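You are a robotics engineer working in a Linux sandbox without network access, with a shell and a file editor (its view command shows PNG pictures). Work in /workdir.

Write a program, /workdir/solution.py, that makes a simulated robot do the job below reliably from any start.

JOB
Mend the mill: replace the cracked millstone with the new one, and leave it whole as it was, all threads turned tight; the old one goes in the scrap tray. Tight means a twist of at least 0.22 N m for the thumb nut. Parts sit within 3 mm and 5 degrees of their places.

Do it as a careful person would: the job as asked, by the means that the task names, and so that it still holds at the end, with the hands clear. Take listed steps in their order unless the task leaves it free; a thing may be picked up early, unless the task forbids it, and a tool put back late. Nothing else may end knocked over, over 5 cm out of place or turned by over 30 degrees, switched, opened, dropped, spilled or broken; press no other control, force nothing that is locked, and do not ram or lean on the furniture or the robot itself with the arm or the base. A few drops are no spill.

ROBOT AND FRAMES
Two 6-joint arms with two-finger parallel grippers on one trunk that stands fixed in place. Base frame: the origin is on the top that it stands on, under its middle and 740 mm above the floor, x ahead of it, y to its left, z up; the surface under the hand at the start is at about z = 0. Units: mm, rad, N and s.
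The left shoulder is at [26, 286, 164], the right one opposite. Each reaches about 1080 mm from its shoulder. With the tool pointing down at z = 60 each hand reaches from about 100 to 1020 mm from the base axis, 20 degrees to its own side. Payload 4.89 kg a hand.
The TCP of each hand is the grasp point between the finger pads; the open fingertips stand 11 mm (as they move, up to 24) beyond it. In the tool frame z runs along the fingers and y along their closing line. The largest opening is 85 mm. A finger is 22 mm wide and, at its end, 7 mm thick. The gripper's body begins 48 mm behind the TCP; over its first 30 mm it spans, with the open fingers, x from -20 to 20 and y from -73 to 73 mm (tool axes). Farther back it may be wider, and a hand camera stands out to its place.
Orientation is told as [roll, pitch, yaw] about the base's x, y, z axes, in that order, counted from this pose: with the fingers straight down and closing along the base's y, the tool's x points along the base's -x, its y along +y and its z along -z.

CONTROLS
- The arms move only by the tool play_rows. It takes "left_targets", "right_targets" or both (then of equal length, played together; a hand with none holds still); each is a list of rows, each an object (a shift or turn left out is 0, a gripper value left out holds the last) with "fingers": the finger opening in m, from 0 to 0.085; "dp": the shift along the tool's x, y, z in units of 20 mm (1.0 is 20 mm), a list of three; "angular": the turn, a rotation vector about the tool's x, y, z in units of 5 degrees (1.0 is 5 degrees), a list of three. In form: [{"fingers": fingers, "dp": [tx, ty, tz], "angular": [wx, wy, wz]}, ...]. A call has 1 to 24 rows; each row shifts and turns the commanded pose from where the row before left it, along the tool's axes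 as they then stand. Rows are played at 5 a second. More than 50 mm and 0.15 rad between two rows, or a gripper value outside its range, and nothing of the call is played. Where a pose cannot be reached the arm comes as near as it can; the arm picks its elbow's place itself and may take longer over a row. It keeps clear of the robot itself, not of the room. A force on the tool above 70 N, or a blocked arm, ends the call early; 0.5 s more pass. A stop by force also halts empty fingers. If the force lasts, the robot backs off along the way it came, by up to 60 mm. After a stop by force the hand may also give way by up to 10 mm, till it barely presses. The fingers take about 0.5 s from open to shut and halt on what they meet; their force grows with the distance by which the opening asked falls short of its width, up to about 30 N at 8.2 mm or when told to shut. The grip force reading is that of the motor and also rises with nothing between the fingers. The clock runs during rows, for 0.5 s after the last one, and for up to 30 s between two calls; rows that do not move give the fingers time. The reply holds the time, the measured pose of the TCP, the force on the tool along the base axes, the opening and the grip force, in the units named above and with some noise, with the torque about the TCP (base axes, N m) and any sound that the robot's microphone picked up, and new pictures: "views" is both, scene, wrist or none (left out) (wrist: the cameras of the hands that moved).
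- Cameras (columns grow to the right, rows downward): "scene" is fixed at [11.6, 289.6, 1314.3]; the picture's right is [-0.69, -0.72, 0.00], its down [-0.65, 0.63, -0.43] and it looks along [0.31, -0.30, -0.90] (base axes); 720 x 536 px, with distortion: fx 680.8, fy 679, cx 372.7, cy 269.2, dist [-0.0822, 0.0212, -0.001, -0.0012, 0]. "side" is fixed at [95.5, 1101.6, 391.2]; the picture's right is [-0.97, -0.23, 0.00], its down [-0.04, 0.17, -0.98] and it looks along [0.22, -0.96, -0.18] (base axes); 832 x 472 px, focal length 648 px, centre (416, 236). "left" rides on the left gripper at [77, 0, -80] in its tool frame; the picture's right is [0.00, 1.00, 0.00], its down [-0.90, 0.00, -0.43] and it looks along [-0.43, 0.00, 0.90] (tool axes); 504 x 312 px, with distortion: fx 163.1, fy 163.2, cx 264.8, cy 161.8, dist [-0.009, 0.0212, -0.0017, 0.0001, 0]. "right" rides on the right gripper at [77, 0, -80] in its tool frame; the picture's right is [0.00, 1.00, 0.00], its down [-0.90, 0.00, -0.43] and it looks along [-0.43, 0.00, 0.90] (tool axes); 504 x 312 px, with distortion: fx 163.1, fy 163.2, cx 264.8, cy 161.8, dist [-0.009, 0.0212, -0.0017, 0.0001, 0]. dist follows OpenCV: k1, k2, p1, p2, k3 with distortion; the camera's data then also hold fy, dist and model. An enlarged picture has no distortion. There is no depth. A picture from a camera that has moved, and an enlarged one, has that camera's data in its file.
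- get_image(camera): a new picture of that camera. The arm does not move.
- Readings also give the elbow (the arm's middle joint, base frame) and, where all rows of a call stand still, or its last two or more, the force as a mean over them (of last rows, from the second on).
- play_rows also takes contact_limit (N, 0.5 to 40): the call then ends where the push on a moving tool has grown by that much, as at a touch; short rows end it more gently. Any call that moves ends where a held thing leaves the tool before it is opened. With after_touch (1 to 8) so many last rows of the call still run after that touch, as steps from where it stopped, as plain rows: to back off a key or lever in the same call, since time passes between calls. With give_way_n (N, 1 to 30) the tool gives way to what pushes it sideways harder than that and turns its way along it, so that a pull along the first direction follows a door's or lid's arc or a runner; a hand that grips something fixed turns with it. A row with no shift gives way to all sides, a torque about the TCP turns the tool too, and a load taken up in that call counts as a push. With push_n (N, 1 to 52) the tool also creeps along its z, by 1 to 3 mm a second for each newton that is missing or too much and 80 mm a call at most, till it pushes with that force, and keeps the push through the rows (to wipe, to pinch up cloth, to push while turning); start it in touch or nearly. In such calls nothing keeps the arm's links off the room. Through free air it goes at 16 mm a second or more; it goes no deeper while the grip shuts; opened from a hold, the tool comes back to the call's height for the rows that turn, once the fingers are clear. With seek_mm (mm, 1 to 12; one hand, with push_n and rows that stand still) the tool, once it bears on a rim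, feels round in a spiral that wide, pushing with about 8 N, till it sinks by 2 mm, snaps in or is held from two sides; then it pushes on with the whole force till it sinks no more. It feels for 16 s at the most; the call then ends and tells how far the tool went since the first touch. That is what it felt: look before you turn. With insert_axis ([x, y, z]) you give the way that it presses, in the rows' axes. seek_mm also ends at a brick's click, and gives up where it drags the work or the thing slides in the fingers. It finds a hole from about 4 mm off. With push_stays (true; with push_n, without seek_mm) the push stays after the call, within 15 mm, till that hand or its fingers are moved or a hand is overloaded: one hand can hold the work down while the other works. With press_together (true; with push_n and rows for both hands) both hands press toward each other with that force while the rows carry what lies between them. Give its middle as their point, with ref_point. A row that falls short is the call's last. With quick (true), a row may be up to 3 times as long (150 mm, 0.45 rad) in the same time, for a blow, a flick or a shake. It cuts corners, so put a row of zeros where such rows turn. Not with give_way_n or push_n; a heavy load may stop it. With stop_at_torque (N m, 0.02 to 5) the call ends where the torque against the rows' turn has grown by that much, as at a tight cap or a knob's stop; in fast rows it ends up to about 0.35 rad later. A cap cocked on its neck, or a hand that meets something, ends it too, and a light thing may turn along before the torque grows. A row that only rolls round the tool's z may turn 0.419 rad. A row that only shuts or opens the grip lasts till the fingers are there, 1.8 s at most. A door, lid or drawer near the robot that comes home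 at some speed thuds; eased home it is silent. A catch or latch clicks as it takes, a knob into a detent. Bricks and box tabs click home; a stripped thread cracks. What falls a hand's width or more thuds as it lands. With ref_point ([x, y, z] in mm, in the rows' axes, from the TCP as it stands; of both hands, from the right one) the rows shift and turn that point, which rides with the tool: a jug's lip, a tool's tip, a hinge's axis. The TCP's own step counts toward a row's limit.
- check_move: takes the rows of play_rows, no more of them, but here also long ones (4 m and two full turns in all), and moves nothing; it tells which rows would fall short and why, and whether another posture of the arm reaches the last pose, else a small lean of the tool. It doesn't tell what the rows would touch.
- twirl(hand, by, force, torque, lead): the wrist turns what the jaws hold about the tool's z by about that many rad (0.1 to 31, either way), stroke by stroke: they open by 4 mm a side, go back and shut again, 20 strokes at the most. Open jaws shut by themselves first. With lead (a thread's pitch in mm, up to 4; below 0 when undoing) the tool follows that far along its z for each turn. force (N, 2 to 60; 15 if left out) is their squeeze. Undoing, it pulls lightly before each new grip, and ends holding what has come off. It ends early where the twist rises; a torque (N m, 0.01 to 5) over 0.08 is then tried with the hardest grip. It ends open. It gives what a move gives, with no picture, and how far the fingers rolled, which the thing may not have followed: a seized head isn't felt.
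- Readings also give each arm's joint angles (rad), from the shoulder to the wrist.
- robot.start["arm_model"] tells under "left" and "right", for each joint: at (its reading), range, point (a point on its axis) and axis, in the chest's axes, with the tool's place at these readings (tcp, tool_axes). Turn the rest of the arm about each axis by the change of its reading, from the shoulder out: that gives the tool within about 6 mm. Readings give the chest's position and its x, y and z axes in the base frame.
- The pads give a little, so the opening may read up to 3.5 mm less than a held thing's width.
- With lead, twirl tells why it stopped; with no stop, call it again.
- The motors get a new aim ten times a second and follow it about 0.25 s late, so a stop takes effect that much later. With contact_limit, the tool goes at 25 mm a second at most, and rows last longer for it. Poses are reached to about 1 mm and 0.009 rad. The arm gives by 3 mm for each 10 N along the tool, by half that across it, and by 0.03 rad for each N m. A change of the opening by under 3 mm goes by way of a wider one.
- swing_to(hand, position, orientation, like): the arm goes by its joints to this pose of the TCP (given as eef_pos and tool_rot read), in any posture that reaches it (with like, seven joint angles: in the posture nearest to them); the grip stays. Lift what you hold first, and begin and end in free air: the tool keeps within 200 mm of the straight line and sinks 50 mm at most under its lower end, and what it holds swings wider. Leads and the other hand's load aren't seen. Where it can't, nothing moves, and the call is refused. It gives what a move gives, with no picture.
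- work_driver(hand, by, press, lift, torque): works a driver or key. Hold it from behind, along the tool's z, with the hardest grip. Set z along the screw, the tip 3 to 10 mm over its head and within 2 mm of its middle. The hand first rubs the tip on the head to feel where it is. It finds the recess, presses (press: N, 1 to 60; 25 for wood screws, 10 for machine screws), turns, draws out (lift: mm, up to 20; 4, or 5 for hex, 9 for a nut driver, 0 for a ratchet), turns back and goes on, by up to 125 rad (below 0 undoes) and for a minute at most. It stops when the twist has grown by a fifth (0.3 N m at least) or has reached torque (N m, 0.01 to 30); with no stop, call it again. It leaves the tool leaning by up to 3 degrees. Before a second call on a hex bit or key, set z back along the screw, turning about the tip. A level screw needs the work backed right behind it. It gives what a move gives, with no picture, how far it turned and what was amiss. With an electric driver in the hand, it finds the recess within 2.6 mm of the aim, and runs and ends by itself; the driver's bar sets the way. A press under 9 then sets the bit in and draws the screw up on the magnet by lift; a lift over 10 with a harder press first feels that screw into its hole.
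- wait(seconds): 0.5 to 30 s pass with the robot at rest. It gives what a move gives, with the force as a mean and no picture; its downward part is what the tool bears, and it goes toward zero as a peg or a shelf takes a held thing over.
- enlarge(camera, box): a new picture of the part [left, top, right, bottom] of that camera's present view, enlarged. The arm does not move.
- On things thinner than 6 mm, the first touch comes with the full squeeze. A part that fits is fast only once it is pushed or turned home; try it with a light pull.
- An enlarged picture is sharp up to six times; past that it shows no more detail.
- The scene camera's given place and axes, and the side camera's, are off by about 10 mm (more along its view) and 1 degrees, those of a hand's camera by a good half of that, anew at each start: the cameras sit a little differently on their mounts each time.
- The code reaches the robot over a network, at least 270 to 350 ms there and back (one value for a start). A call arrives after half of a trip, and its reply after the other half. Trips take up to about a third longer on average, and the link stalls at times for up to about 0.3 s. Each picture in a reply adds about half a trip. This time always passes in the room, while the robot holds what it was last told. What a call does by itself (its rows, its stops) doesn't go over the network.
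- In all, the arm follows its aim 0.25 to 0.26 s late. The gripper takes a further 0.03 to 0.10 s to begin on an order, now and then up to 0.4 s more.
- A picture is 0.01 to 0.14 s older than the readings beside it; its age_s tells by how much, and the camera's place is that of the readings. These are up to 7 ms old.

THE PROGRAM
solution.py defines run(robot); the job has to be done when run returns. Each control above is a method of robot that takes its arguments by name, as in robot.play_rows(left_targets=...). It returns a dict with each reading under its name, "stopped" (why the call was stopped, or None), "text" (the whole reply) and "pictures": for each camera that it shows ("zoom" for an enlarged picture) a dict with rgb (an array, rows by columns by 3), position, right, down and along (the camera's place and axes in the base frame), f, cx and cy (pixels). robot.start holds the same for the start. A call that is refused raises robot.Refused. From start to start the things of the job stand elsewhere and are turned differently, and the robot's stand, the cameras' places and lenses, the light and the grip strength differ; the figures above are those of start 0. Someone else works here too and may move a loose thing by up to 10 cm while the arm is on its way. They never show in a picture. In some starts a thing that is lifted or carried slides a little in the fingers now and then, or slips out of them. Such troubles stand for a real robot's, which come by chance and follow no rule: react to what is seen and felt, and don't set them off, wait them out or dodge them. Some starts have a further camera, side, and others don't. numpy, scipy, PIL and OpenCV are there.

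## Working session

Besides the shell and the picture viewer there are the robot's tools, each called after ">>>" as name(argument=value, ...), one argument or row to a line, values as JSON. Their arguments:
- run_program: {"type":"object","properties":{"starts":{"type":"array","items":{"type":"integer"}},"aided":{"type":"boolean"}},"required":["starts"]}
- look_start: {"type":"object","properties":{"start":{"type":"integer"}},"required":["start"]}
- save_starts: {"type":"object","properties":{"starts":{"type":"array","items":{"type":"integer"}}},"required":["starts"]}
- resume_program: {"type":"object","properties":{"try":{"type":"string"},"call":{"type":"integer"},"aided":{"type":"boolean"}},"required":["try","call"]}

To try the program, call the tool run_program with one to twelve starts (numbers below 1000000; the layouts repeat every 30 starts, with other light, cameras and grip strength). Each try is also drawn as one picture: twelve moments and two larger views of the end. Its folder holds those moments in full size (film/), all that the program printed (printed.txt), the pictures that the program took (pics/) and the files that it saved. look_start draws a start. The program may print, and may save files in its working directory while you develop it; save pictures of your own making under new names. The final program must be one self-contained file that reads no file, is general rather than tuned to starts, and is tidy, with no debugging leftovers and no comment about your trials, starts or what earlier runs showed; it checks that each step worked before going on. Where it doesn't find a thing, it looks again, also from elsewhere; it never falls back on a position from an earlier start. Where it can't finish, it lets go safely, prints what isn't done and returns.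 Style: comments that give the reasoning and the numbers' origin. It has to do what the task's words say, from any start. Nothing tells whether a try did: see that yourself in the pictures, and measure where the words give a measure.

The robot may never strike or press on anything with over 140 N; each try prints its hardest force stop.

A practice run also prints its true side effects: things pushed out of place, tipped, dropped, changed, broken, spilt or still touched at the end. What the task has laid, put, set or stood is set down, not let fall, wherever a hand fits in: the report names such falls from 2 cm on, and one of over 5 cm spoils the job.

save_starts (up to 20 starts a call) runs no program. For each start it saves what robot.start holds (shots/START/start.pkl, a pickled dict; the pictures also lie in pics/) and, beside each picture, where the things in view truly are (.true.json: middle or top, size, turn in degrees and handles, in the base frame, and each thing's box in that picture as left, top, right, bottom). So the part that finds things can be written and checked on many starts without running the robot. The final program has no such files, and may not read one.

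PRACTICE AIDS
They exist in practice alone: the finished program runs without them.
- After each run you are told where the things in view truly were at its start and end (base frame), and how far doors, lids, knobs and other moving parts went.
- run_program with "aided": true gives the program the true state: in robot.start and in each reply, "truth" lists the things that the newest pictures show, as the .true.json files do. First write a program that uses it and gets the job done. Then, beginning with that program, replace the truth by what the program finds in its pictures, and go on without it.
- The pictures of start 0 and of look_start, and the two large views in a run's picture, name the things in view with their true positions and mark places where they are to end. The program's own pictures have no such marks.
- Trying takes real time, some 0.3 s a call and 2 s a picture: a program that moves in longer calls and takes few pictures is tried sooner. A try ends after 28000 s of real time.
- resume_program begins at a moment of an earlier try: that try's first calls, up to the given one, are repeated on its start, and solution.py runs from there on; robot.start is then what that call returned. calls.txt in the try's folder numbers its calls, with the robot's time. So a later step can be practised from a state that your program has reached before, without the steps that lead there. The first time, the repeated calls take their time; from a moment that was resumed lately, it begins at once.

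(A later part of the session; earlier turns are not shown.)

>>> run_program(
  starts=[10,16,23],
  aided=true,
)

```text
start 10: the program ran to its end; ended at 493 s after 291 calls; force stops 0; side effects: none; picture: runs/015_start10/film.png
truly, at the start (base frame, mm): new millstone middle [373.0, 198.0, 25.0], turned 105.0 degrees; mill crank middle [371.0, -46.0, 113.0], turned -90.0 degrees; thumb nut middle [370.0, -10.0, 104.0], turned -90.0 degrees; cracked millstone middle [370.0, -10.0, 71.0], turned -90.0 degrees; scrap tray top [285.0, -242.0, 4.0], turned -121.0 degrees; press spindle middle [430.0, 315.0, 56.0], turned -90.0 degrees; spindle holder middle [430.0, 315.0, 18.0], turned -90.0 degrees; leaflet middle [617.0, -60.0, 133.0], turned -83.0 degrees; pressing block middle [430.0, 420.0, 18.0], turned -90.0 degrees; wing nut middle [336.0, 335.0, 12.0], turned -50.0 degrees; scrap tray middle [285.0, -242.0, 13.0], turned -121.0 degrees; wing nut middle [336.0, 420.0, 12.0], turned -90.0 degrees
truly, at the end (base frame, mm): new millstone middle [370.0, -9.0, 71.0], turned 180.0 degrees; mill crank middle [369.0, -46.0, 113.0], turned -92.0 degrees; thumb nut middle [371.0, -10.0, 104.0], turned 106.0 degrees; cracked millstone middle [286.0, -242.0, 29.0], turned -121.0 degrees; scrap tray top [285.0, -242.0, 4.0], turned -121.0 degrees; leaflet middle [617.0, -60.0, 133.0], turned -83.0 degrees; scrap tray middle [285.0, -242.0, 13.0], turned -121.0 degrees; press spindle middle [430.0, 315.0, 56.0], turned -90.0 degrees; spindle holder middle [430.0, 315.0, 18.0], turned -90.0 degrees; wing nut middle [336.0, 335.0, 12.0], turned -50.0 degrees
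Could not fit the new millstone: the new millstone slipped out of the fingers.
Could not screw the thumb nut tight: the thumb nut slipped out of the fingers.
The mill is mended.

start 16: the program ran to its end; ended at 409 s after 234 calls; force stops 0; side effects: none; picture: runs/015_start16/film.png
truly, at the start (base frame, mm): new millstone middle [311.0, 227.0, 25.0], turned -2.0 degrees; mill crank middle [371.0, -46.0, 113.0], turned -90.0 degrees; thumb nut middle [370.0, -10.0, 104.0], turned -90.0 degrees; cracked millstone middle [370.0, -10.0, 71.0], turned -90.0 degrees; scrap tray top [296.0, -230.0, 4.0], turned -114.0 degrees; leaflet middle [601.0, -45.0, 133.0], turned -86.0 degrees; press spindle middle [430.0, 315.0, 56.0], turned -90.0 degrees; spindle holder middle [430.0, 315.0, 18.0], turned -90.0 degrees; pressing block middle [430.0, 420.0, 18.0], turned -90.0 degrees; wing nut middle [336.0, 335.0, 12.0], turned -50.0 degrees
truly, at the end (base frame, mm): new millstone middle [370.0, -9.0, 71.0], turned 0.0 degrees; mill crank middle [370.0, -46.0, 113.0], turned -91.0 degrees; thumb nut middle [371.0, -10.0, 104.0], turned 141.0 degrees; cracked millstone middle [297.0, -228.0, 29.0], turned -114.0 degrees; scrap tray top [296.0, -230.0, 4.0], turned -114.0 degrees; leaflet middle [601.0, -45.0, 133.0], turned -86.0 degrees; scrap tray middle [296.0, -230.0, 13.0], turned -114.0 degrees; press spindle middle [430.0, 315.0, 56.0], turned -90.0 degrees; spindle holder middle [430.0, 315.0, 18.0], turned -90.0 degrees; wing nut middle [336.0, 335.0, 12.0], turned -50.0 degrees
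The mill is mended.

start 23: the program ran to its end; ended at 434 s after 243 calls; force stops 0; side effects: none; picture: runs/015_start23/film.png
truly, at the start (base frame, mm): new millstone middle [166.0, 51.0, 25.0], turned 28.0 degrees; mill crank middle [371.0, -46.0, 113.0], turned -90.0 degrees; thumb nut middle [371.0, -10.0, 104.0], turned -90.0 degrees; cracked millstone middle [371.0, -10.0, 71.0], turned -90.0 degrees; scrap tray top [309.0, -237.0, 4.0], turned -124.0 degrees; leaflet middle [612.0, 94.0, 133.0], turned -98.0 degrees; press spindle middle [430.0, 315.0, 56.0], turned -90.0 degrees; scrap tray middle [309.0, -237.0, 13.0], turned -124.0 degrees; spindle holder middle [430.0, 315.0, 18.0], turned -90.0 degrees
truly, at the end (base frame, mm): new millstone middle [371.0, -10.0, 71.0], turned 0.0 degrees; mill crank middle [370.0, -47.0, 113.0], turned -92.0 degrees; thumb nut middle [371.0, -10.0, 104.0], turned 142.0 degrees; cracked millstone middle [310.0, -237.0, 29.0], turned -124.0 degrees; scrap tray top [309.0, -237.0, 4.0], turned -124.0 degrees; leaflet middle [612.0, 94.0, 133.0], turned -98.0 degrees; scrap tray middle [309.0, -237.0, 13.0], turned -124.0 degrees; press spindle middle [430.0, 315.0, 56.0], turned -90.0 degrees; spindle holder middle [430.0, 315.0, 18.0], turned -90.0 degrees; wing nut middle [335.0, 335.0, 12.0], turned -50.0 degrees
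The mill is mended.
```

```bash
cd /workdir; ls runs | tail -4; for s in 10 16 23; do echo == $s; grep -E "roll|TEXT|END" runs/015_start$s/log.txt | grep -v "times; it has" | cut -c1-140 | uniq | head -12; done; grep -n -A12 "slipped out of the fingers\.$" runs/015_start10/log.txt | cut -c1-140; grep -B3 "!! " runs/015_start10/log.txt | cut -c1-140 | head -14
```

```text
014_start0
015_start10
015_start16
015_start23
== 10
   roll -4.28 True q 1.45 Tz -0.19
     roll -0.60 True q 1.59 Tz -0.21
     roll -0.15 False q 1.71 Tz 0.59
 END t493 <369.7 -9.4 270.4|0.2 -0.2 -61.3> F[ 1. -0. -0.] g46.3 <370.4 -10.0 0.0|0.0 0.0 -90.1>
== 16
   roll -1.95 True q 1.50 Tz -0.1
     roll -0.60 True q 1.54 Tz -0.34
     roll -0.15 False q 1.67 Tz 0.66
 END t409 <370.8 -10.2 273.1|0.0 0.2 -58.8> F[-0. -0. -1.] g46.0 <370.6 -9.8 0.0|0.0 0.0 -89.9>
== 23
   roll -2.55 True q 1.51 Tz 0.01
     roll -0.60 True q 1.55 Tz 0.04
     roll -0.15 False q 1.68 Tz 0.57
 END t433 <368.7 -8.6 269.3|0.1 -0.3 -59.3> F[ 0. -0.  1.] g45.6 <370.6 -9.8 0.0|0.0 0.0 -89.7>
83: PRINT Could not fit the new millstone: the new millstone slipped out of the fingers.
84- recover the new millstone slipped out of the fingers  [t251 <319.1 157.8 130.9|0.0 0.0 11.2> F[ 0.  0. -0.] g0.1]
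85- fit_new_stone   [t252 <317.3 158.9 190.5|0.1 -0.1 11.2> F[-0.  0.  1.] g0.1]
86-   locate new  [t252 <317.3 158.9 190.5|0.1 -0.1 11.2> F[-0.  0.  1.] g0.1]
87-     ~truth v20 new millstone [305.0, 208.0, 25.0] 105.0 0 [0.0, 50.0]
88-     pinpoint v22 new <304.1 202.8 0.0|0.0 0.0 0.0> 24  -> (<305.2 207.8 -0.0|0.0 0.1 16.4> 1.02 0.94) 
89-     pinpoint v23 new <305.2 207.8 -0.0|0.0 0.1 16.4> 24  -> (<304.9 207.7 -0.0|0.0 -0.0 -163.5> 0.99 0.93) 
90-     leaning (v23 v24) new <305.2 207.8 -0.0|0.0 0.1 16.4>  -> (<304.8 207.7 0.1|-0.0 0.1 15.8> 0.90) 
91-   pick new <304.8 207.7 0.1|-0.0 0.1 15.8>  [t270 <305.3 210.1 106.7|-0.1 -0.1 -73.6> F[-0. -0.  0.] g85.1]
92-     feel 20.50 along=[-0. -0. -1.] -> False t280 <304.4 208.5 84.2|0.0 0.0 -74.1> F[-0.  1.  0.] g39.9
93-     feel 22 along=[-0. -0. -1.] -> False t283 <303.6 207.7 62.9|0.0 0.0 -74.1> F[1. 0. 0.] g39.9
94-     grip new  -> None t285 <304.0 207.6 63.2|0.1 0.0 -74.1> F[-1.  0. -0.] g21.9
95-   slide_on <370.4 -10.0 46.0|0.0 0.0 -90.1>  [t285 <304.0 207.6 63.2|0.1 0.0 -74.1> F[-1.  0. -0.] g21.9]
--
127: PRINT Could not screw the thumb nut tight: the thumb nut slipped out of the fingers.
128- recover the thumb nut slipped out of the fingers  [t359 <246.6 -11.2 105.7|0.2 0.3 -0.0> F[ 0. -1. -0.] g0.1]
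129- fit_nut   [t360 <246.3 -12.6 189.8|0.3 0.2 0.0> F[0. 0. 0.] g0.1]
130-   locate nut  [t360 <246.3 -12.6 189.8|0.3 0.2 0.0> F[0. 0. 0.] g0.1]
131-     ~truth v29 thumb nut [207.0, -10.0, 8.0] 172.0 0 [0.0, 16.0]
132-     pinpoint v31 nut <206.6 -11.2 0.0|0.0 0.0 0.0> 24  -> (<207.2 -10.2 0.0|-0.0 0.0 -0.0> 0.99 0.94) 
133-     leaning (v31 v32) nut <206.6 -11.2 0.0|0.0 0.0 0.0>  -> (<207.1 -10.2 0.0|0.1 0.8 -0.8> 0.94) 
134-   pick nut <207.1 -10.2 0.0|0.1 0.8 -0.8>  [t374 <205.2 -11.1 105.3|-0.1 0.0 -90.0> F[-0.  1. -0.] g85.4]
135-     feel 57.50 along=[-0.01  0.   -1.  ] -> False t390 <207.4 -9.8 47.8|0.7 0.7 44.2> F[-0.  0. -0.] g46.3
136-     feel 22 along=[-0.01  0.   -1.  ] -> False t393 <207.6 -10.1 25.4|0.7 0.7 44.2> F[ 0.  1. -1.] g46.3
137-     grip nut  -> None t395 <207.4 -9.7 25.1|0.7 0.7 44.2> F[-1. -1.  0.] g33.6
138-   slide_on <370.4 -10.0 104.0|0.0 0.0 -90.1>  [t395 <207.4 -9.7 25.1|0.7 0.7 44.2> F[-1. -1.  0.] g33.6]
139-     ~truth v33 thumb nut [370.0, -10.0, 129.0] 128.0 1 [121.0, 137.0]
     feel 22 along=[-0. -0. -1.] -> False t246 <303.8 210.1 62.7|-0.0 0.2 14.8> F[0. 0. 0.] g40.0
     grip new  -> None t248 <303.8 210.1 62.9|-0.1 -0.2 14.5> F[-1. -2.  4.] g22.1
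   slide_on <370.4 -10.0 46.0|0.0 0.0 -90.1>  [t248 <303.8 210.1 62.9|-0.1 -0.2 14.5> F[-1. -2.  4.] g22.1]
     !! slide_on Slip('the new millstone slipped out of the fingers') t251 <319.1 157.8 130.9|0.0 0.0 11.2> F[ 0.  0. -0.] g0.1
   !! fit_new_stone Slip('the new millstone slipped out of the fingers') t251 <319.1 157.8 130.9|0.0 0.0 11.2> F[ 0.  0. -0.] g0.1
--
     feel 22 along=[-0. -0. -1.] -> False t355 <209.5 -9.3 25.4|0.0 -0.1 0.1> F[-0. -1. -0.] g46.4
     grip nut  -> None t356 <209.5 -9.4 25.6|0.0 -0.1 0.0> F[ 0. -0. -0.] g33.7
   slide_on <370.4 -10.0 104.0|0.0 0.0 -90.1>  [t356 <209.5 -9.4 25.6|0.0 -0.1 0.0> F[ 0. -0. -0.] g33.7]
     !! slide_on Slip('the thumb nut slipped out of the fingers') t359 <246.6 -11.2 105.7|0.2 0.3 -0.0> F[ 0. -1. -0.] g0.1
   !! fit_nut Slip('the thumb nut slipped out of the fingers') t359 <246.6 -11.2 105.7|0.2 0.3 -0.0> F[ 0. -1. -0.] g0.1
```

View /workdir/runs/015_start10/film.png

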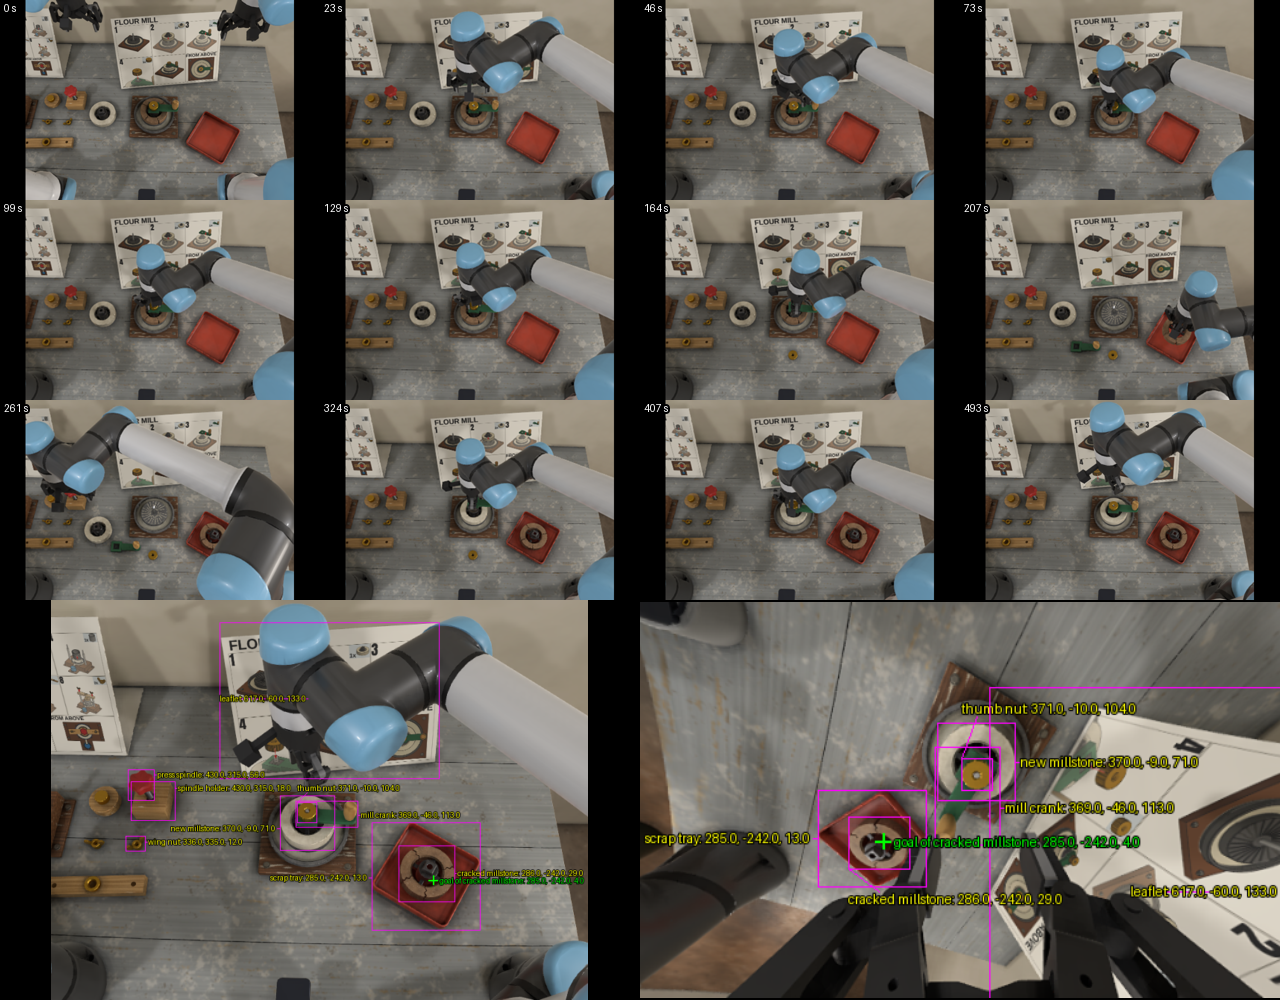

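```bash
cd /workdir && wc -l p1.py p2.py p3.py dev.py && cat mk.sh && cat p1.py
```

```text
  453 p1.py
  155 p2.py
  564 p3.py
   86 dev.py
 1258 total
#!/bin/sh
cd /workdir
if [ "$1" = final ]; then cat p1.py p2.py p3.py > solution.py; else cat p1.py p2.py p3.py dev.py > solution.py; fi
python3 -m py_compile solution.py && (python3 -m pyflakes solution.py 2>/dev/null; true)
"""Mend the mill: swap the cracked millstone for the new one.

The right hand does the work and its camera does the looking. In the order of the leaflet the
thumb nut, the crank and the cracked stone come off; the new stone, the crank and the nut go on.

Units are mm, rad, N and N m. A pose is a 4 x 4 matrix in the base frame. A part's own frame has
its origin where its hole meets its underside, z up along the hole, x along the crank's arm.
"""
from dataclasses import dataclass
from typing import Callable

import cv2
import numpy as np
from scipy.ndimage import map_coordinates
from scipy.optimize import least_squares
from scipy.spatial.transform import Rotation

UP = np.array([0.0, 0.0, 1.0])
QUARTER = np.pi / 2


# ---------------------------------------------------------------- geometry

def pose(position=(0, 0, 0), yaw=0.0):
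    result = np.eye(4)
    result[:3, :3] = Rotation.from_rotvec(yaw * UP).as_matrix()
    result[:3, 3] = position
    return result


def motion(six):
    """The pose of a shift (first three numbers) and a rotation vector (last three)."""
    result = pose(six[:3])
    result[:3, :3] = Rotation.from_rotvec(six[3:]).as_matrix()
    return result


def six_of(frame):
    return np.r_[frame[:3, 3], Rotation.from_matrix(frame[:3, :3]).as_rotvec()]


def place(frame, points):
    return points @ frame[:3, :3].T + frame[:3, 3]


def shifted(frame, by):
    return pose(by) @ frame


def raised(frame, by):
    return shifted(frame, by * UP)


def yaw_of(frame):
    return np.arctan2(frame[1, 0], frame[0, 0])


def tilt_of(frame):
    return np.arccos(np.clip(frame[2, 2], -1, 1))


def apart(a, b):
    """The level distance between two poses."""
    return np.linalg.norm(a[:2, 3] - b[:2, 3])


def wrap(angle, period=2 * np.pi):
    return (angle + period / 2) % period - period / 2


def grid(xs, ys, z=0.0):
    return np.stack(np.meshgrid(xs, ys, [z], indexing="ij"), -1).reshape(-1, 3)


# The tool's axes with the fingers straight down and no yaw; the camera is then on the -x side.
FINGERS_DOWN = np.diag([-1.0, 1.0, -1.0, 1.0])


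def hand_at(position, yaw):
    return pose(position, yaw) @ FINGERS_DOWN


# ---------------------------------------------------------------- the parts
# An outline is an array of rows (point, level normal). Its rows below z = 3 are the feet of walls,
# which show only from the side that their normal points to.

def circle(radius, z, count=36):
    angle = np.arange(count) * 2 * np.pi / count
    normal = np.stack([np.cos(angle), np.sin(angle), 0 * angle], -1)
    return np.hstack([radius * normal + z * UP, normal])


def line(x0, x1, y, z, count):
    """An edge along x."""
    return np.array([[x, y, z, 0, 1, 0] for x in np.linspace(x0, x1, count)])


def fourfold(outline):
    turns = [pose(yaw=k * QUARTER) for k in range(4)]
    return np.vstack([np.hstack([place(t, outline[:, :3]), place(t, outline[:, 3:])]) for t in turns])


def square(half, z, count=8, outward=1):
    return fourfold(line(-0.8 * half, 0.8 * half, half, z, count)) * (1, 1, 1, outward, outward, 1)


def rings(z, *radii):
    return np.vstack([circle(radius, z, 16)[:, :3] for radius in radii])


def ramp(value, low, high):
    return np.clip((value - low) / (high - low), 0, 1)


# Colours are counted with the grey table as (1, 1, 1). Each test gives 0 to 1. Its two limits lie
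# between the part's own value and that of the nearest look-alike, both named beside it.

def share(rgb, weights):
    return rgb @ np.array(weights, np.float32) / (rgb.sum(-1) + 0.2)


def brass(rgb):
    return ramp(np.minimum(share(rgb, (1, 0, -1)), share(rgb, (0, 1, -1))), 0.15, 0.25)  # 0.33; wood 0.15


def green(rgb):
    return ramp(np.minimum(share(rgb, (-1, 1, 0)), share(rgb, (0, 1, -1))), 0.02, 0.07)  # 0.12; table 0


def red(rgb):
    return ramp(share(rgb, (1, -2, 1)), 0.12, 0.22)  # 0.3; the mill's wooden base 0.09


def cream(rgb):
    return 1 - ramp(share(rgb, (1, 0, -1)), 0.08, 0.14)  # 0.04; the brown stone 0.16


def brown(rgb):
    return ramp(share(rgb, (1, 0, -1)), 0.07, 0.13) * (1 - red(rgb)) * (1 - brass(rgb))


def lightness(rgb):
    """Logarithmic, so that a stone's ring beats its iron hub (4 to 1) alike in sun and shade."""
    return np.log(rgb.mean(-1) + 0.05) / np.log(3)


@dataclass(eq=False)
class Part:
    name: str
    colour: Callable
    face: np.ndarray     # points that show the part, however it is turned
    ground: np.ndarray   # points that show its hole or what lies round it
    outline: np.ndarray
    period: float        # the turn after which it looks the same; 0 for a round part
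    radius: float        # how far it extends from its hole
    height: float
    width: float = 0.0   # between the fingers
    opening: float = 0.0
    grasp: float = 0.0   # the TCP's height over the underside when it is held
    weight: float = 0.0
    shade: Callable = None    # what sets face off from ground, if not its colour
    marks: np.ndarray = None  # edges that tell its turn
    lobes: np.ndarray = None  # points that have its colour only at the right turn


# The sizes are measured on the parts. Nearly shut, the fingertips stand 22 to 24 mm beyond the
# TCP, so each `grasp` leaves them about 2 mm above whatever lies under the gripped faces.
NUT = Part("thumb nut", brass, rings(16, 9, 13), rings(16, 27),
           np.vstack([circle(16.5, 16, 48), circle(5.8, 16, 24), circle(16.7, 0, 40)]),
           period=0, radius=17, height=16, width=34, opening=46, grasp=25.5, weight=1.1)
HUB = np.vstack([square(19.9, 11.6), square(11.6, 11.6), line(25, 62, 13, 10, 8), line(25, 62, -13, 10, 8)])
CRANK = Part("crank", green, rings(12, 17.5, 19), rings(12, 3, 38),
             np.vstack([HUB, square(20, 0.5), square(11.5, 2, outward=-1)]),
             period=2 * np.pi, radius=94, height=58, width=40, opening=56, grasp=24, weight=1.7,
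             marks=HUB, lobes=grid(np.linspace(26, 60, 6), (-8, 0, 8), 11))
STONE = dict(face=rings(26, 38, 47), ground=rings(26, 8, 20, 72),
             outline=np.vstack([circle(52, 25.5, 48), circle(33, 26), circle(5.5, 50, 16), square(9.5, 50, 5)]),
             period=QUARTER, radius=52, height=50, width=22, opening=40, grasp=62.5, weight=5.4,
             shade=lightness, marks=np.vstack([square(9.5, 50), square(11, 48.5)]))
OLD_STONE = Part("cracked millstone", brown, **STONE)
NEW_STONE = Part("new millstone", cream, **STONE)
TRAY = Part("scrap tray", red, rings(25, 68, 77), rings(25, 112, 120),
            np.vstack([square(77.7, 25, 14), square(80.3, 23, 14)]),
            period=QUARTER, radius=110, height=25,
            marks=square(80, 25, 14), lobes=fourfold(line(-70, 70, 76, 25, 12))[:, :3])


# ---------------------------------------------------------------- seeing

class Eye:
    """The hand camera: its pose in the tool frame, its lens, and the colour that grey has in it."""

    def __init__(self, picture, tool):
        camera = pose(picture["position"])
        camera[:3, :3] = np.stack([picture["right"], picture["down"], picture["along"]], 1)
        self.mount = np.linalg.inv(tool) @ camera
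        self.focal = picture["f"]
        self.centre = np.array([picture["cx"], picture["cy"]])
        self.size = np.array(picture["rgb"].shape[1::-1])
        self.grey = np.full(3, 110.0)

    def box(self, tool, points):
        """The part of the camera's picture that holds these points, or None if it has none."""
        local = place(np.linalg.inv(tool @ self.mount), points)
        pixels = local[:, :2] / np.maximum(local[:, 2:], 1) * self.focal + self.centre
        low, high = np.clip(pixels.min(0), 0, self.size), np.clip(pixels.max(0), 0, self.size)
        if (high - low).min() < 8:
            return None
        return [int(value) for value in np.r_[low, high]]


class View:
    """An enlarged (and so undistorted) picture, with the hand's pose and opening at the time."""

    def __init__(self, picture, eye, tool, gap, load=None):
        self.eye, self.tool, self.gap = eye, tool, gap
        self.load = load  # a held part that hides what lies behind it
        self.rgb = cv2.GaussianBlur(picture["rgb"].astype(np.float32), (0, 0), 0.8)
        self.focal = picture["f"]
        self.centre = np.array([picture["cx"], picture["cy"]])

    @property
    def camera(self):
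        return self.tool @ self.eye.mount

    def project(self, points, camera=None):
        local = place(np.linalg.inv(self.camera if camera is None else camera), points)
        return local[..., :2] / np.maximum(local[..., 2:], 1) * self.focal + self.centre

    def sees(self, points):
        """Which points lie in the picture and not behind the gripper."""
        pixels = self.project(points)
        inside = ((pixels > 2) & (pixels < np.array(self.rgb.shape[1::-1]) - 3)).all(-1)
        lens = self.eye.mount[:3, 3]
        ray = place(np.linalg.inv(self.tool), points) - lens
        # Follow each ray through the slab that the 22 mm wide fingers fill.
        for x in (12, 0, -12):
            part = (x - lens[0]) / np.minimum(ray[..., 0], -1e-6)
            y, z = abs(lens[1] + part * ray[..., 1]), lens[2] + part * ray[..., 2]
            outer = self.gap / 2 + np.where(z > -6, 11, 32)
            inside &= ~((part < 1) & ((z < -30) | ((z < 25) & (y > self.gap / 2 - 1.5) & (y < outer))))
        if self.load:
            radius = min(self.load.radius, 52) + 4
            for z in (self.load.grasp, self.load.grasp - min(self.load.height, 26)):
                crossing = lens + ray * ((z - lens[2]) / np.maximum(ray[..., 2], 1e-6))[..., None]
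                inside &= np.linalg.norm(crossing[..., :2], axis=-1) > (radius if self.load is not CRANK else 32)
        return inside

    def outline_at(self, outline, frames):
        """The outline's points and normals at each of these poses, and which of them show."""
        frames = np.array(frames)
        normals = outline[:, 3:] @ frames[:, :3, :3].swapaxes(1, 2)
        points = outline[:, :3] @ frames[:, :3, :3].swapaxes(1, 2) + frames[:, None, :3, 3]
        to_lens = self.camera[:3, 3] - points
        facing = (normals * to_lens).sum(-1) > 0.2 * np.linalg.norm(to_lens, axis=-1)
        return points, normals, self.sees(points) & (facing | (outline[:, 2] > 3))

    def sample(self, image, points):
        pixels = self.project(points)
        return map_coordinates(image, [pixels[..., 1], pixels[..., 0]], order=1, mode="nearest")

    def colours(self, points):
        return np.stack([self.sample(self.rgb[..., k], points) for k in range(3)], -1) / self.eye.grey

    def likeness(self, part, places):
        """How much the colours round each place look like the part lying there; nan if unseen."""
        def mean(test, points):
            points = places[:, None] + points
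            seen = self.sees(points)
            total = (self.sample(test(self.rgb / self.eye.grey), points) * seen).sum(1)
            return np.where(seen.mean(1) > 0.4, total / np.maximum(seen.sum(1), 1), np.nan)

        face = mean(part.colour, part.face)
        if part.shade:
            return face * (mean(part.shade, part.face) - mean(part.shade, part.ground))
        return face - mean(part.colour, part.ground)

    def contrast(self, points, normals, half):
        """The step in colour across an edge; the root evens out light and dark surfaces."""
        inner, outer = (np.sqrt(self.colours(points + side * half * normals)) for side in (-1, 1))
        return np.linalg.norm(outer - inner, axis=-1)

    def grain(self, frame):
        """The length that one pixel covers at this pose."""
        return np.linalg.norm(frame[:3, 3] - self.camera[:3, 3]) / self.focal


def spots_like(views, part, places, count=4):
    """The `count` best distinct places for the part, as (likeness, place), best first.

    The worst view counts. A picture of the part on the leaflet is not at the part's height, so
    it falls on different places from different viewpoints and drops out.
    """
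    score = np.nan_to_num(np.fmin.reduce([view.likeness(part, places) for view in views]), nan=-9)
    found = []
    for _ in range(count):
        best = score.argmax()
        found.append((score[best], places[best]))
        score[np.linalg.norm(places - places[best], axis=1) < 40] = -9
    return found


def edge_score(view, outline, frames, half):
    """The mean contrast along the outline at each pose. The cap keeps glints from ruling."""
    points, normals, seen = view.outline_at(outline, frames)
    step = 0.3 * np.tanh(view.contrast(points, normals, half) / 0.3)
    return (step * seen).sum(1) / np.maximum(seen.sum(1), 0.3 * len(outline))


def best_of(view, outline, frames, half):
    return frames[edge_score(view, outline, frames, half).argmax()]


def fit(views, outline, start, slack, reaches=(2.5, 1.5, 1.0, 0.7)):
    """Draw the outline onto the edges in the pictures.

    `slack` says how far the pose may be off, along and about the part's axes. Returns the pose
    and the share of the visible outline that has an edge within half a millimetre or a pixel.
    """
    slack = np.array(slack, float)
    six = np.zeros(6)
    for reach in reaches:
        frame, matches = start @ motion(six), []
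        for view in views:
            points, normals, seen = view.outline_at(outline, [frame])
            rows, points, normals = outline[seen[0]], points[seen], normals[seen]
            tangents = np.cross(frame[:3, 2], normals)
            grain = view.grain(frame)
            offsets = np.linspace(-1.5, 1.5, 31) * max(reach, 2 * grain)
            probes = points[:, None] + offsets[:, None] * normals[:, None]
            step = np.mean([view.contrast(probes + k * grain * tangents[:, None], normals[:, None], grain)
                            for k in (-1.5, 0, 1.5)], axis=0)
            # Only true peaks count; of those, the near and the strong.
            peaks = (step >= np.roll(step, 1, 1)) & (step >= np.roll(step, -1, 1))
            peaks[:, [0, -1]] = False
            merit = peaks * np.sqrt(step) * np.exp(-(1.5 * offsets / offsets[-1]) ** 2)
            index = np.arange(len(rows)), merit.argmax(1)
            weight = ramp(step[index], 0.01, 0.06) * peaks[index]
            target = view.project(probes[index])
            across = (view.project(probes[index] + tangents) - target)[:, ::-1] * (1, -1)
            across *= grain / np.linalg.norm(across, axis=1, keepdims=True).clip(1e-6)
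            matches.append((view, rows[:, :3], target, across, weight, max(0.5, grain)))

        def misses(trial):
            moved = start @ motion(trial)
            return [((view.project(place(moved, points)) - target) * across).sum(1)
                    for view, points, target, across, _, _ in matches]

        def residuals(trial):
            # A Cauchy loss, written out so that the slack terms stay plain squares.
            parts = [match[4] * np.sign(miss) * np.sqrt(np.log1p((2 * miss / match[5]) ** 2))
                     for miss, match in zip(misses(trial), matches)]
            return np.concatenate(parts + [trial / slack])

        six = least_squares(residuals, six, x_scale=slack, max_nfev=30).x
    hits = np.concatenate([(abs(miss) < match[5]) & (match[4] > 0.3) for miss, match in zip(misses(six), matches)])
    return start @ motion(six), hits.sum() / max(len(hits), 0.3 * len(outline))


LEVEL = (5, 5, 0.05, 0.001, 0.001, 0.1)   # slack of a part that lies flat at a known height
FREE = (5, 5, 5, 0.1, 0.1, 0.1)           # of one that may lean
GRIPPED = (4, 0.3, 4, 0.01, 0.1, 0.01)    # of one between the pads: it slides and swings along them


def near(frame, reach, step):
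    span = np.arange(-reach, reach + step / 2, step)
    return frame[:3, 3] + grid(span, span)


def pinpoint(view, part, guess, reach, slack=LEVEL):
    """The part's pose within `reach` of the guess: by colour first, then by its edges.

    Returns the pose, its likeness in colour and the share of its outline that was found.
    """
    likeness, middle = spots_like([view], part, near(guess, reach, max(1.5, reach / 25)), 1)[0]
    frame = pose(middle, yaw_of(guess))
    for spread, step in ((8, 1.0), (4, 0.5)):
        half = max(step, view.grain(frame))
        if part.period:
            frame = best_turn(view, part, frame, 2 * half)
        frame = best_of(view, part.outline, [pose(p, yaw_of(frame)) for p in near(frame, spread, step)], half)
    if part.period:
        frame = best_turn(view, part, frame, half)
    frame, found = fit([view], part.outline, frame, slack)
    return frame, likeness, found


def best_turn(view, part, frame, half):
    """The part's turn about its hole. A true edge has contrast across it and none along it."""
    frames = [frame @ pose(yaw=yaw) for yaw in np.arange(0, part.period, 0.03)]
    along = np.hstack([part.marks[:, :3], np.cross(UP, part.marks[:, 3:])])
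    score = edge_score(view, part.marks, frames, half) - edge_score(view, along, frames, half)
    if part.lobes is not None:
        points = np.array([place(frame, part.lobes) for frame in frames])
        seen = view.sees(points)
        score += 0.2 * (part.colour(view.colours(points)) * seen).sum(1) / (seen.sum(1) + 1)
    return frames[score.argmax()]


def leaning(views, part, guess):
    """The pose of a part that may lean or lie on something, from two close views.

    Each view gives a ray to the middle of its face; round their meeting point every lean is tried.
    Returns the pose and the share of its outline that was found.
    """
    top = part.face[0, 2] * UP
    system, sums = np.zeros((3, 3)), np.zeros(3)
    for view in views:
        _, middle = spots_like([view], part, near(guess, 36, 1.5), 1)[0]
        lens = view.camera[:3, 3]
        ray = (middle + top - lens) / np.linalg.norm(middle + top - lens)
        across = np.eye(3) - np.outer(ray, ray)
        system, sums = system + across, sums + across @ lens
    level = pose(np.linalg.solve(system, sums) - top)
    if part.period:
        level = best_turn(views[0], part, level, 2.0)

    def score(frames, half):
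        return sum(edge_score(view, part.outline, frames, half) for view in views)

    span = np.arange(-6, 6.1, 3)
    shifts = np.vstack([grid(span, span, z) for z in span])
    starts = []
    for tilt in np.arange(0, 1.6 if part is NUT else 0.9, 0.195):
        for side in np.linspace(0, 2 * np.pi, int(20 * np.sin(tilt)) + 1, endpoint=False):
            lean = motion([0, 0, 0, tilt * np.cos(side), tilt * np.sin(side), 0])
            frames = [shifted(level @ pose(top) @ lean @ pose(-top), shift) for shift in shifts]
            scores = score(frames, 2.0)
            starts.append((scores.max(), frames[scores.argmax()]))
    fits = []
    for _, frame in sorted(starts, key=lambda start: -start[0])[:8]:
        frame, _ = fit(views, part.outline, frame, FREE, (4, 3, 2, 1.5))
        if part.period:
            frame = best_turn(views[0], part, frame, 1.0)
        fits.append(fit(views, part.outline, frame, FREE))
    return fits[score([frame for frame, _ in fits], 0.6).argmax()]


def in_hand(view, part, guess):
    """The held part's pose in the tool frame, and the share of its outline that was found.

    Between the pads it can only slide along them and swing about their closing line. A swing
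    looks much like a slide, so each swing gets its own fit and the sharpest outline wins.
    """
    pivot = pose((part.grasp - 18) * UP)
    slides = np.arange(-10, 10.1, 1.0)
    fits = []
    for swing in np.arange(-0.24, 0.25, 0.06):
        frames = [view.tool @ guess @ pivot @ motion([x, 0, z, 0, swing, 0]) @ np.linalg.inv(pivot)
                  for x in slides for z in slides]
        fits.append(fit([view], part.outline, best_of(view, part.outline, frames, 1.0), GRIPPED, (1.5, 1.0, 0.7)))
    frame, found = fits[edge_score(view, part.outline, [frame for frame, _ in fits], 0.5).argmax()]
    return np.linalg.inv(view.tool) @ frame, found
```

```bash
cd /workdir && cat p2.py && cat dev.py
```

```text
# ---------------------------------------------------------------- moving

class Setback(Exception):
    """A step went wrong in a way that another try may mend."""


class Slip(Setback):
    def __init__(self, part):
        super().__init__(f"the {part.name} slipped out of the fingers")
        self.part = part


class Stuck(Exception):
    """The job cannot go on."""


class Hand:
    """One arm. Its rows count from the commanded pose, which is therefore kept here as `aim`."""

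    def __init__(self, robot, side):
        self.robot, self.side = robot, side
        self.reply = robot.start
        self.aim = self.pose
        self.base = np.array(robot.start["arm_model"][side]["point"][0][:2])
        self.held = None  # the part between the fingers

    def read(self, name):
        return np.array(self.reply[f"{self.side}_{name}"])

    @property
    def pose(self):
        result = pose(self.read("eef_pos"))
        result[:3, :3] = Rotation.from_euler("xyz", self.read("tool_rot")).as_matrix()
        return result @ FINGERS_DOWN

    @property
    def gap(self):
        return float(self.read("finger_gap"))

    @property
    def wrist(self):
        return self.read("joint angles")[6]

    def yaw_for(self, position, wrist=0.0):
        """The hand's yaw at this position with the wrist at that angle.

        The arm's plane passes 134 mm beside the TCP, so it trails the bearing from the base.
        """
        dx, dy = position[:2] - self.base
        return np.arctan2(dy, dx) - np.arcsin(min(1, 134 / np.hypot(dx, dy))) - wrist

    def path(self, start, goal, step, turn):
        """Poses on the straight way to the goal, turning so that the wrist keeps off its stops."""
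        yaws = [self.yaw_for(end[:3, 3]) + wrap(yaw_of(end @ FINGERS_DOWN) - self.yaw_for(end[:3, 3]))
                for end in (start, goal)]
        spin, shift = yaws[1] - yaws[0], goal[:3, 3] - start[:3, 3]
        lean = Rotation.from_matrix((pose(yaw=-spin) @ goal)[:3, :3] @ start[:3, :3].T).as_rotvec()
        count = int(max(np.linalg.norm(shift) / step, (abs(spin) + np.linalg.norm(lean)) / turn)) + 1
        poses = []
        for k in np.arange(1, count + 1) / count:
            frame = pose(yaw=k * spin) @ motion(np.r_[0, 0, 0, k * lean]) @ start
            frame[:3, 3] = start[:3, 3] + k * shift
            poses.append(frame)
        return poses

    def rows(self, poses):
        """In the robot's units of 20 mm and 5 degrees."""
        steps = [np.linalg.inv(a) @ b for a, b in zip([self.aim] + poses, poses)]
        return [{"dp": (step[:3, 3] / 20).tolist(),
                 "angular": (Rotation.from_matrix(step[:3, :3]).as_rotvec(degrees=True) / 5).tolist()}
                for step in steps]

    def reaches(self, *goals):
        poses = []
        for goal in goals:
            poses += self.path(poses[-1] if poses else self.aim, goal, 150, 0.7)
        reply = self.robot.check_move(**{f"{self.side}_targets": self.rows(poses)[:24]})
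        return "fall short" not in reply["text"]

    def follow(self, poses, fingers=None, **limit):
        """Play the poses. True if the limit on force or twist ended the move early."""
        for first in range(0, len(poses), 24):
            batch = poses[first:first + 24]
            rows, start = self.rows(batch), self.aim
            if fingers is not None:
                rows[0]["fingers"] = fingers / 1000
            self.reply = self.robot.play_rows(**{f"{self.side}_targets": rows}, **limit)
            stopped = self.reply["stopped"]
            if not stopped:
                self.aim = batch[-1]
            elif "row's line" in stopped:
                self.aim = self.nearest_on([start] + batch)
            else:
                self.aim = self.pose
            # The pads give by up to 3.5 mm; a gap well below that is an empty hand.
            if self.held and (self.gap < self.held.width - 8 or "left the tool" in (stopped or "")):
                lost, self.held = self.held, None
                raise Slip(lost)
            if stopped and not limit:
                raise Setback(f"the arm was stopped ({stopped})")
            if stopped:
                return True
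        return False

    def nearest_on(self, poses):
        """The pose on this way that the hand has come to; a turn counts by the fingers' travel."""
        fine = [a @ motion(k * six_of(np.linalg.inv(a) @ b))
                for a, b in zip(poses, poses[1:]) for k in np.linspace(0, 1, 40)]
        back = np.linalg.inv(self.pose)
        return min(fine, key=lambda frame: np.linalg.norm(six_of(back @ frame) * (1, 1, 1, 50, 50, 50)))

    def move(self, goal, step=40, fingers=None):
        """A row may hold 50 mm and 0.15 rad."""
        self.follow(self.path(self.aim, goal, step, 0.14), fingers)

    def feel(self, by, step=5, limit=5, along=UP):
        """Go up or down by so much, ready to stop at a touch. True if something was met.

        The stop comes 0.25 s late and the arm gives 3 N for each mm, so short rows touch gently.
        """
        return self.follow(self.path(self.aim, shifted(self.aim, by * along), step, 0.14), contact_limit=limit)

    def roll(self, angle, rise=0.0, rate=0.41, **limit):
        """Turn about the fingers' own axis, anticlockwise from above; such a row may hold 0.419 rad."""
        count = int(abs(angle) / rate) + 1
        poses = [self.aim @ pose(-k * rise * UP, -k * angle) for k in np.arange(1, count + 1) / count]
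        return self.follow(poses, **limit)

    def settle(self, goal, within=0.8):
        """Go there exactly: the arm stops up to 3 mm short, but its reading is good to 0.1 mm."""
        self.move(goal, step=20)
        for _ in range(3):
            miss = six_of(np.linalg.inv(self.pose) @ goal)
            if np.linalg.norm(miss * (1, 1, 0.3, 50, 50, 20)) < within:
                break
            self.follow([self.aim @ motion(0.8 * miss)])

    def rest(self):
        """Stand still; returns the mean force on the tool."""
        self.follow([self.aim] * 3)
        return self.read("mean force")

    def open(self, gap):
        self.held = None
        self.follow([self.aim], fingers=gap)

    def grip(self, part):
        self.follow([self.aim] * 2, fingers=0)
        if not -4.5 < self.gap - part.width < 3:
            gap = self.gap
            self.open(part.opening)
            raise Setback(f"the fingers shut to {gap:.0f} mm, which is not the {part.name}")
        self.held = part


# ======== development shim
import pickle, functools, traceback, builtins
np.set_printoptions(precision=2, suppress=True, linewidth=220)
LOG = open("log.txt", "w"); DEPTH = [0]; CTX = {}; NV = [0]
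def log(*a): builtins.print("  " * DEPTH[0], *a, file=LOG, flush=True)
def print(*a):
    log("PRINT", *a)
    if isinstance(a[0], str) and a[0][0].isupper(): builtins.print(*a)
def fmt(x):
    if isinstance(x, np.ndarray) and x.shape == (4, 4):
        R = x[:3, :3] if x[2, 2] > 0 else (x @ FINGERS_DOWN)[:3, :3]
        return "<%.1f %.1f %.1f|%.1f %.1f %.1f>" % (*x[:3, 3], *Rotation.from_matrix(R).as_euler("xyz", degrees=True))
    if isinstance(x, Part): return x.name.split()[0 if "stone" in x.name else -1]
    if isinstance(x, View): return "v%d" % x.n
    if isinstance(x, (tuple, list)): return "(" + " ".join(map(fmt, x[:3])) + ")"
    if isinstance(x, (float, np.floating)): return "%.2f" % x
    if isinstance(x, (Job, Hand)): return ""
    if isinstance(x, np.ndarray) and x.size > 6: return "."
    return str(x)
def state():
    h = CTX["job"].hand
    return "t%.0f %s F%s g%.1f" % (h.reply["clock"], fmt(h.pose), h.read("ft_force").round(0), h.gap)
def traced(f, nest=False, st=False):
    @functools.wraps(f)
    def g(*a, **k):
        head = f.__name__ + " " + " ".join(fmt(x) for x in a if fmt(x)) + " " + " ".join("%s=%s" % (n, fmt(v)) for n, v in k.items())
        if nest: log(head, "[" + state() + "]"); DEPTH[0] += 1
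        try: r = f(*a, **k)
        except Exception as e:
            log("!!", f.__name__, repr(e), state()); raise
        finally:
            if nest: DEPTH[0] -= 1
        if not nest: log(head, "->", fmt(r), state() if st else "")
        return r
    return g
for n in "find_mill take_off_nut take_off_crank scrap_old_stone fit_new_stone fit_crank fit_nut locate pick set_down slide_on recover look_out tighten inspect".split():
    if hasattr(Job, n): setattr(Job, n, traced(getattr(Job, n), nest=True))
for n in "free_spot nut_height calibrate".split(): setattr(Job, n, traced(getattr(Job, n)))
for n in "feel grip rest".split(): setattr(Hand, n, traced(getattr(Hand, n), st=True))
for n in "pinpoint in_hand leaning".split(): globals()[n] = traced(globals()[n])
_reaches = Hand.reaches
def reaches(self, *g):
    r = _reaches(self, *g)
    if not r: log("unreachable", fmt(g[-1]))
    return r
Hand.reaches = reaches
_view = Job.view
def view(self, points):
    class Spy:
        def __init__(s, r): s.r = r
        def enlarge(s, **k): s.rep = s.r.enlarge(**k); return s.rep
    real = self.robot; self.robot = spy = Spy(real)
    try: v = _view(self, points)
    finally: self.robot = real
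    v.n = NV[0]; NV[0] += 1
    T = [t for t in spy.rep.get("truth", []) if "centre" in t and t["name"] in ("thumb nut", "mill crank", "new millstone", "cracked millstone", "scrap tray")]
    pickle.dump(dict(pic=spy.rep["pictures"]["zoom"], tool=v.tool, gap=v.gap, load=v.load and v.load.name, mount=self.eye.mount, grey=self.eye.grey, truth=T, mill=self.mill), open("v%03d.pkl" % v.n, "wb"))
    for t in T:
        key = (t["centre"], t["yaw"], t["tilt"])
        if CTX.get(t["name"]) != key: CTX[t["name"]] = key; log("~truth v%d" % v.n, t["name"], t["centre"], t["yaw"], t["tilt"], t["foot_top_z"])
    return v
Job.view = view
_init = Job.__init__
def init(self, robot): _init(self, robot); CTX["job"] = self
Job.__init__ = init
_run = run
def run(robot):
    try: _run(robot)
    except Exception:
        log(traceback.format_exc()); builtins.print(traceback.format_exc()[-600:])
    log("END", state(), fmt(CTX["job"].mill))
_follow = Hand.follow
def follow(self, *a, **k):
    try: return _follow(self, *a, **k)
    finally:
        for l in self.reply["text"].split("\n"):
            if not l.startswith(("left", "right", "clock", "chest", "stopped in row", "stops so far", "truth")) and l.strip(): log("TEXT", l[:160])
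Hand.follow = follow
_roll = Hand.roll
def roll(self, angle, *a, **k):
    r = _roll(self, angle, *a, **k)
    if r or abs(angle) < 1: log("roll %.2f" % angle, r, "q %.2f" % self.wrist, "Tz", self.read("torque")[2])
    return r
Hand.roll = roll
```

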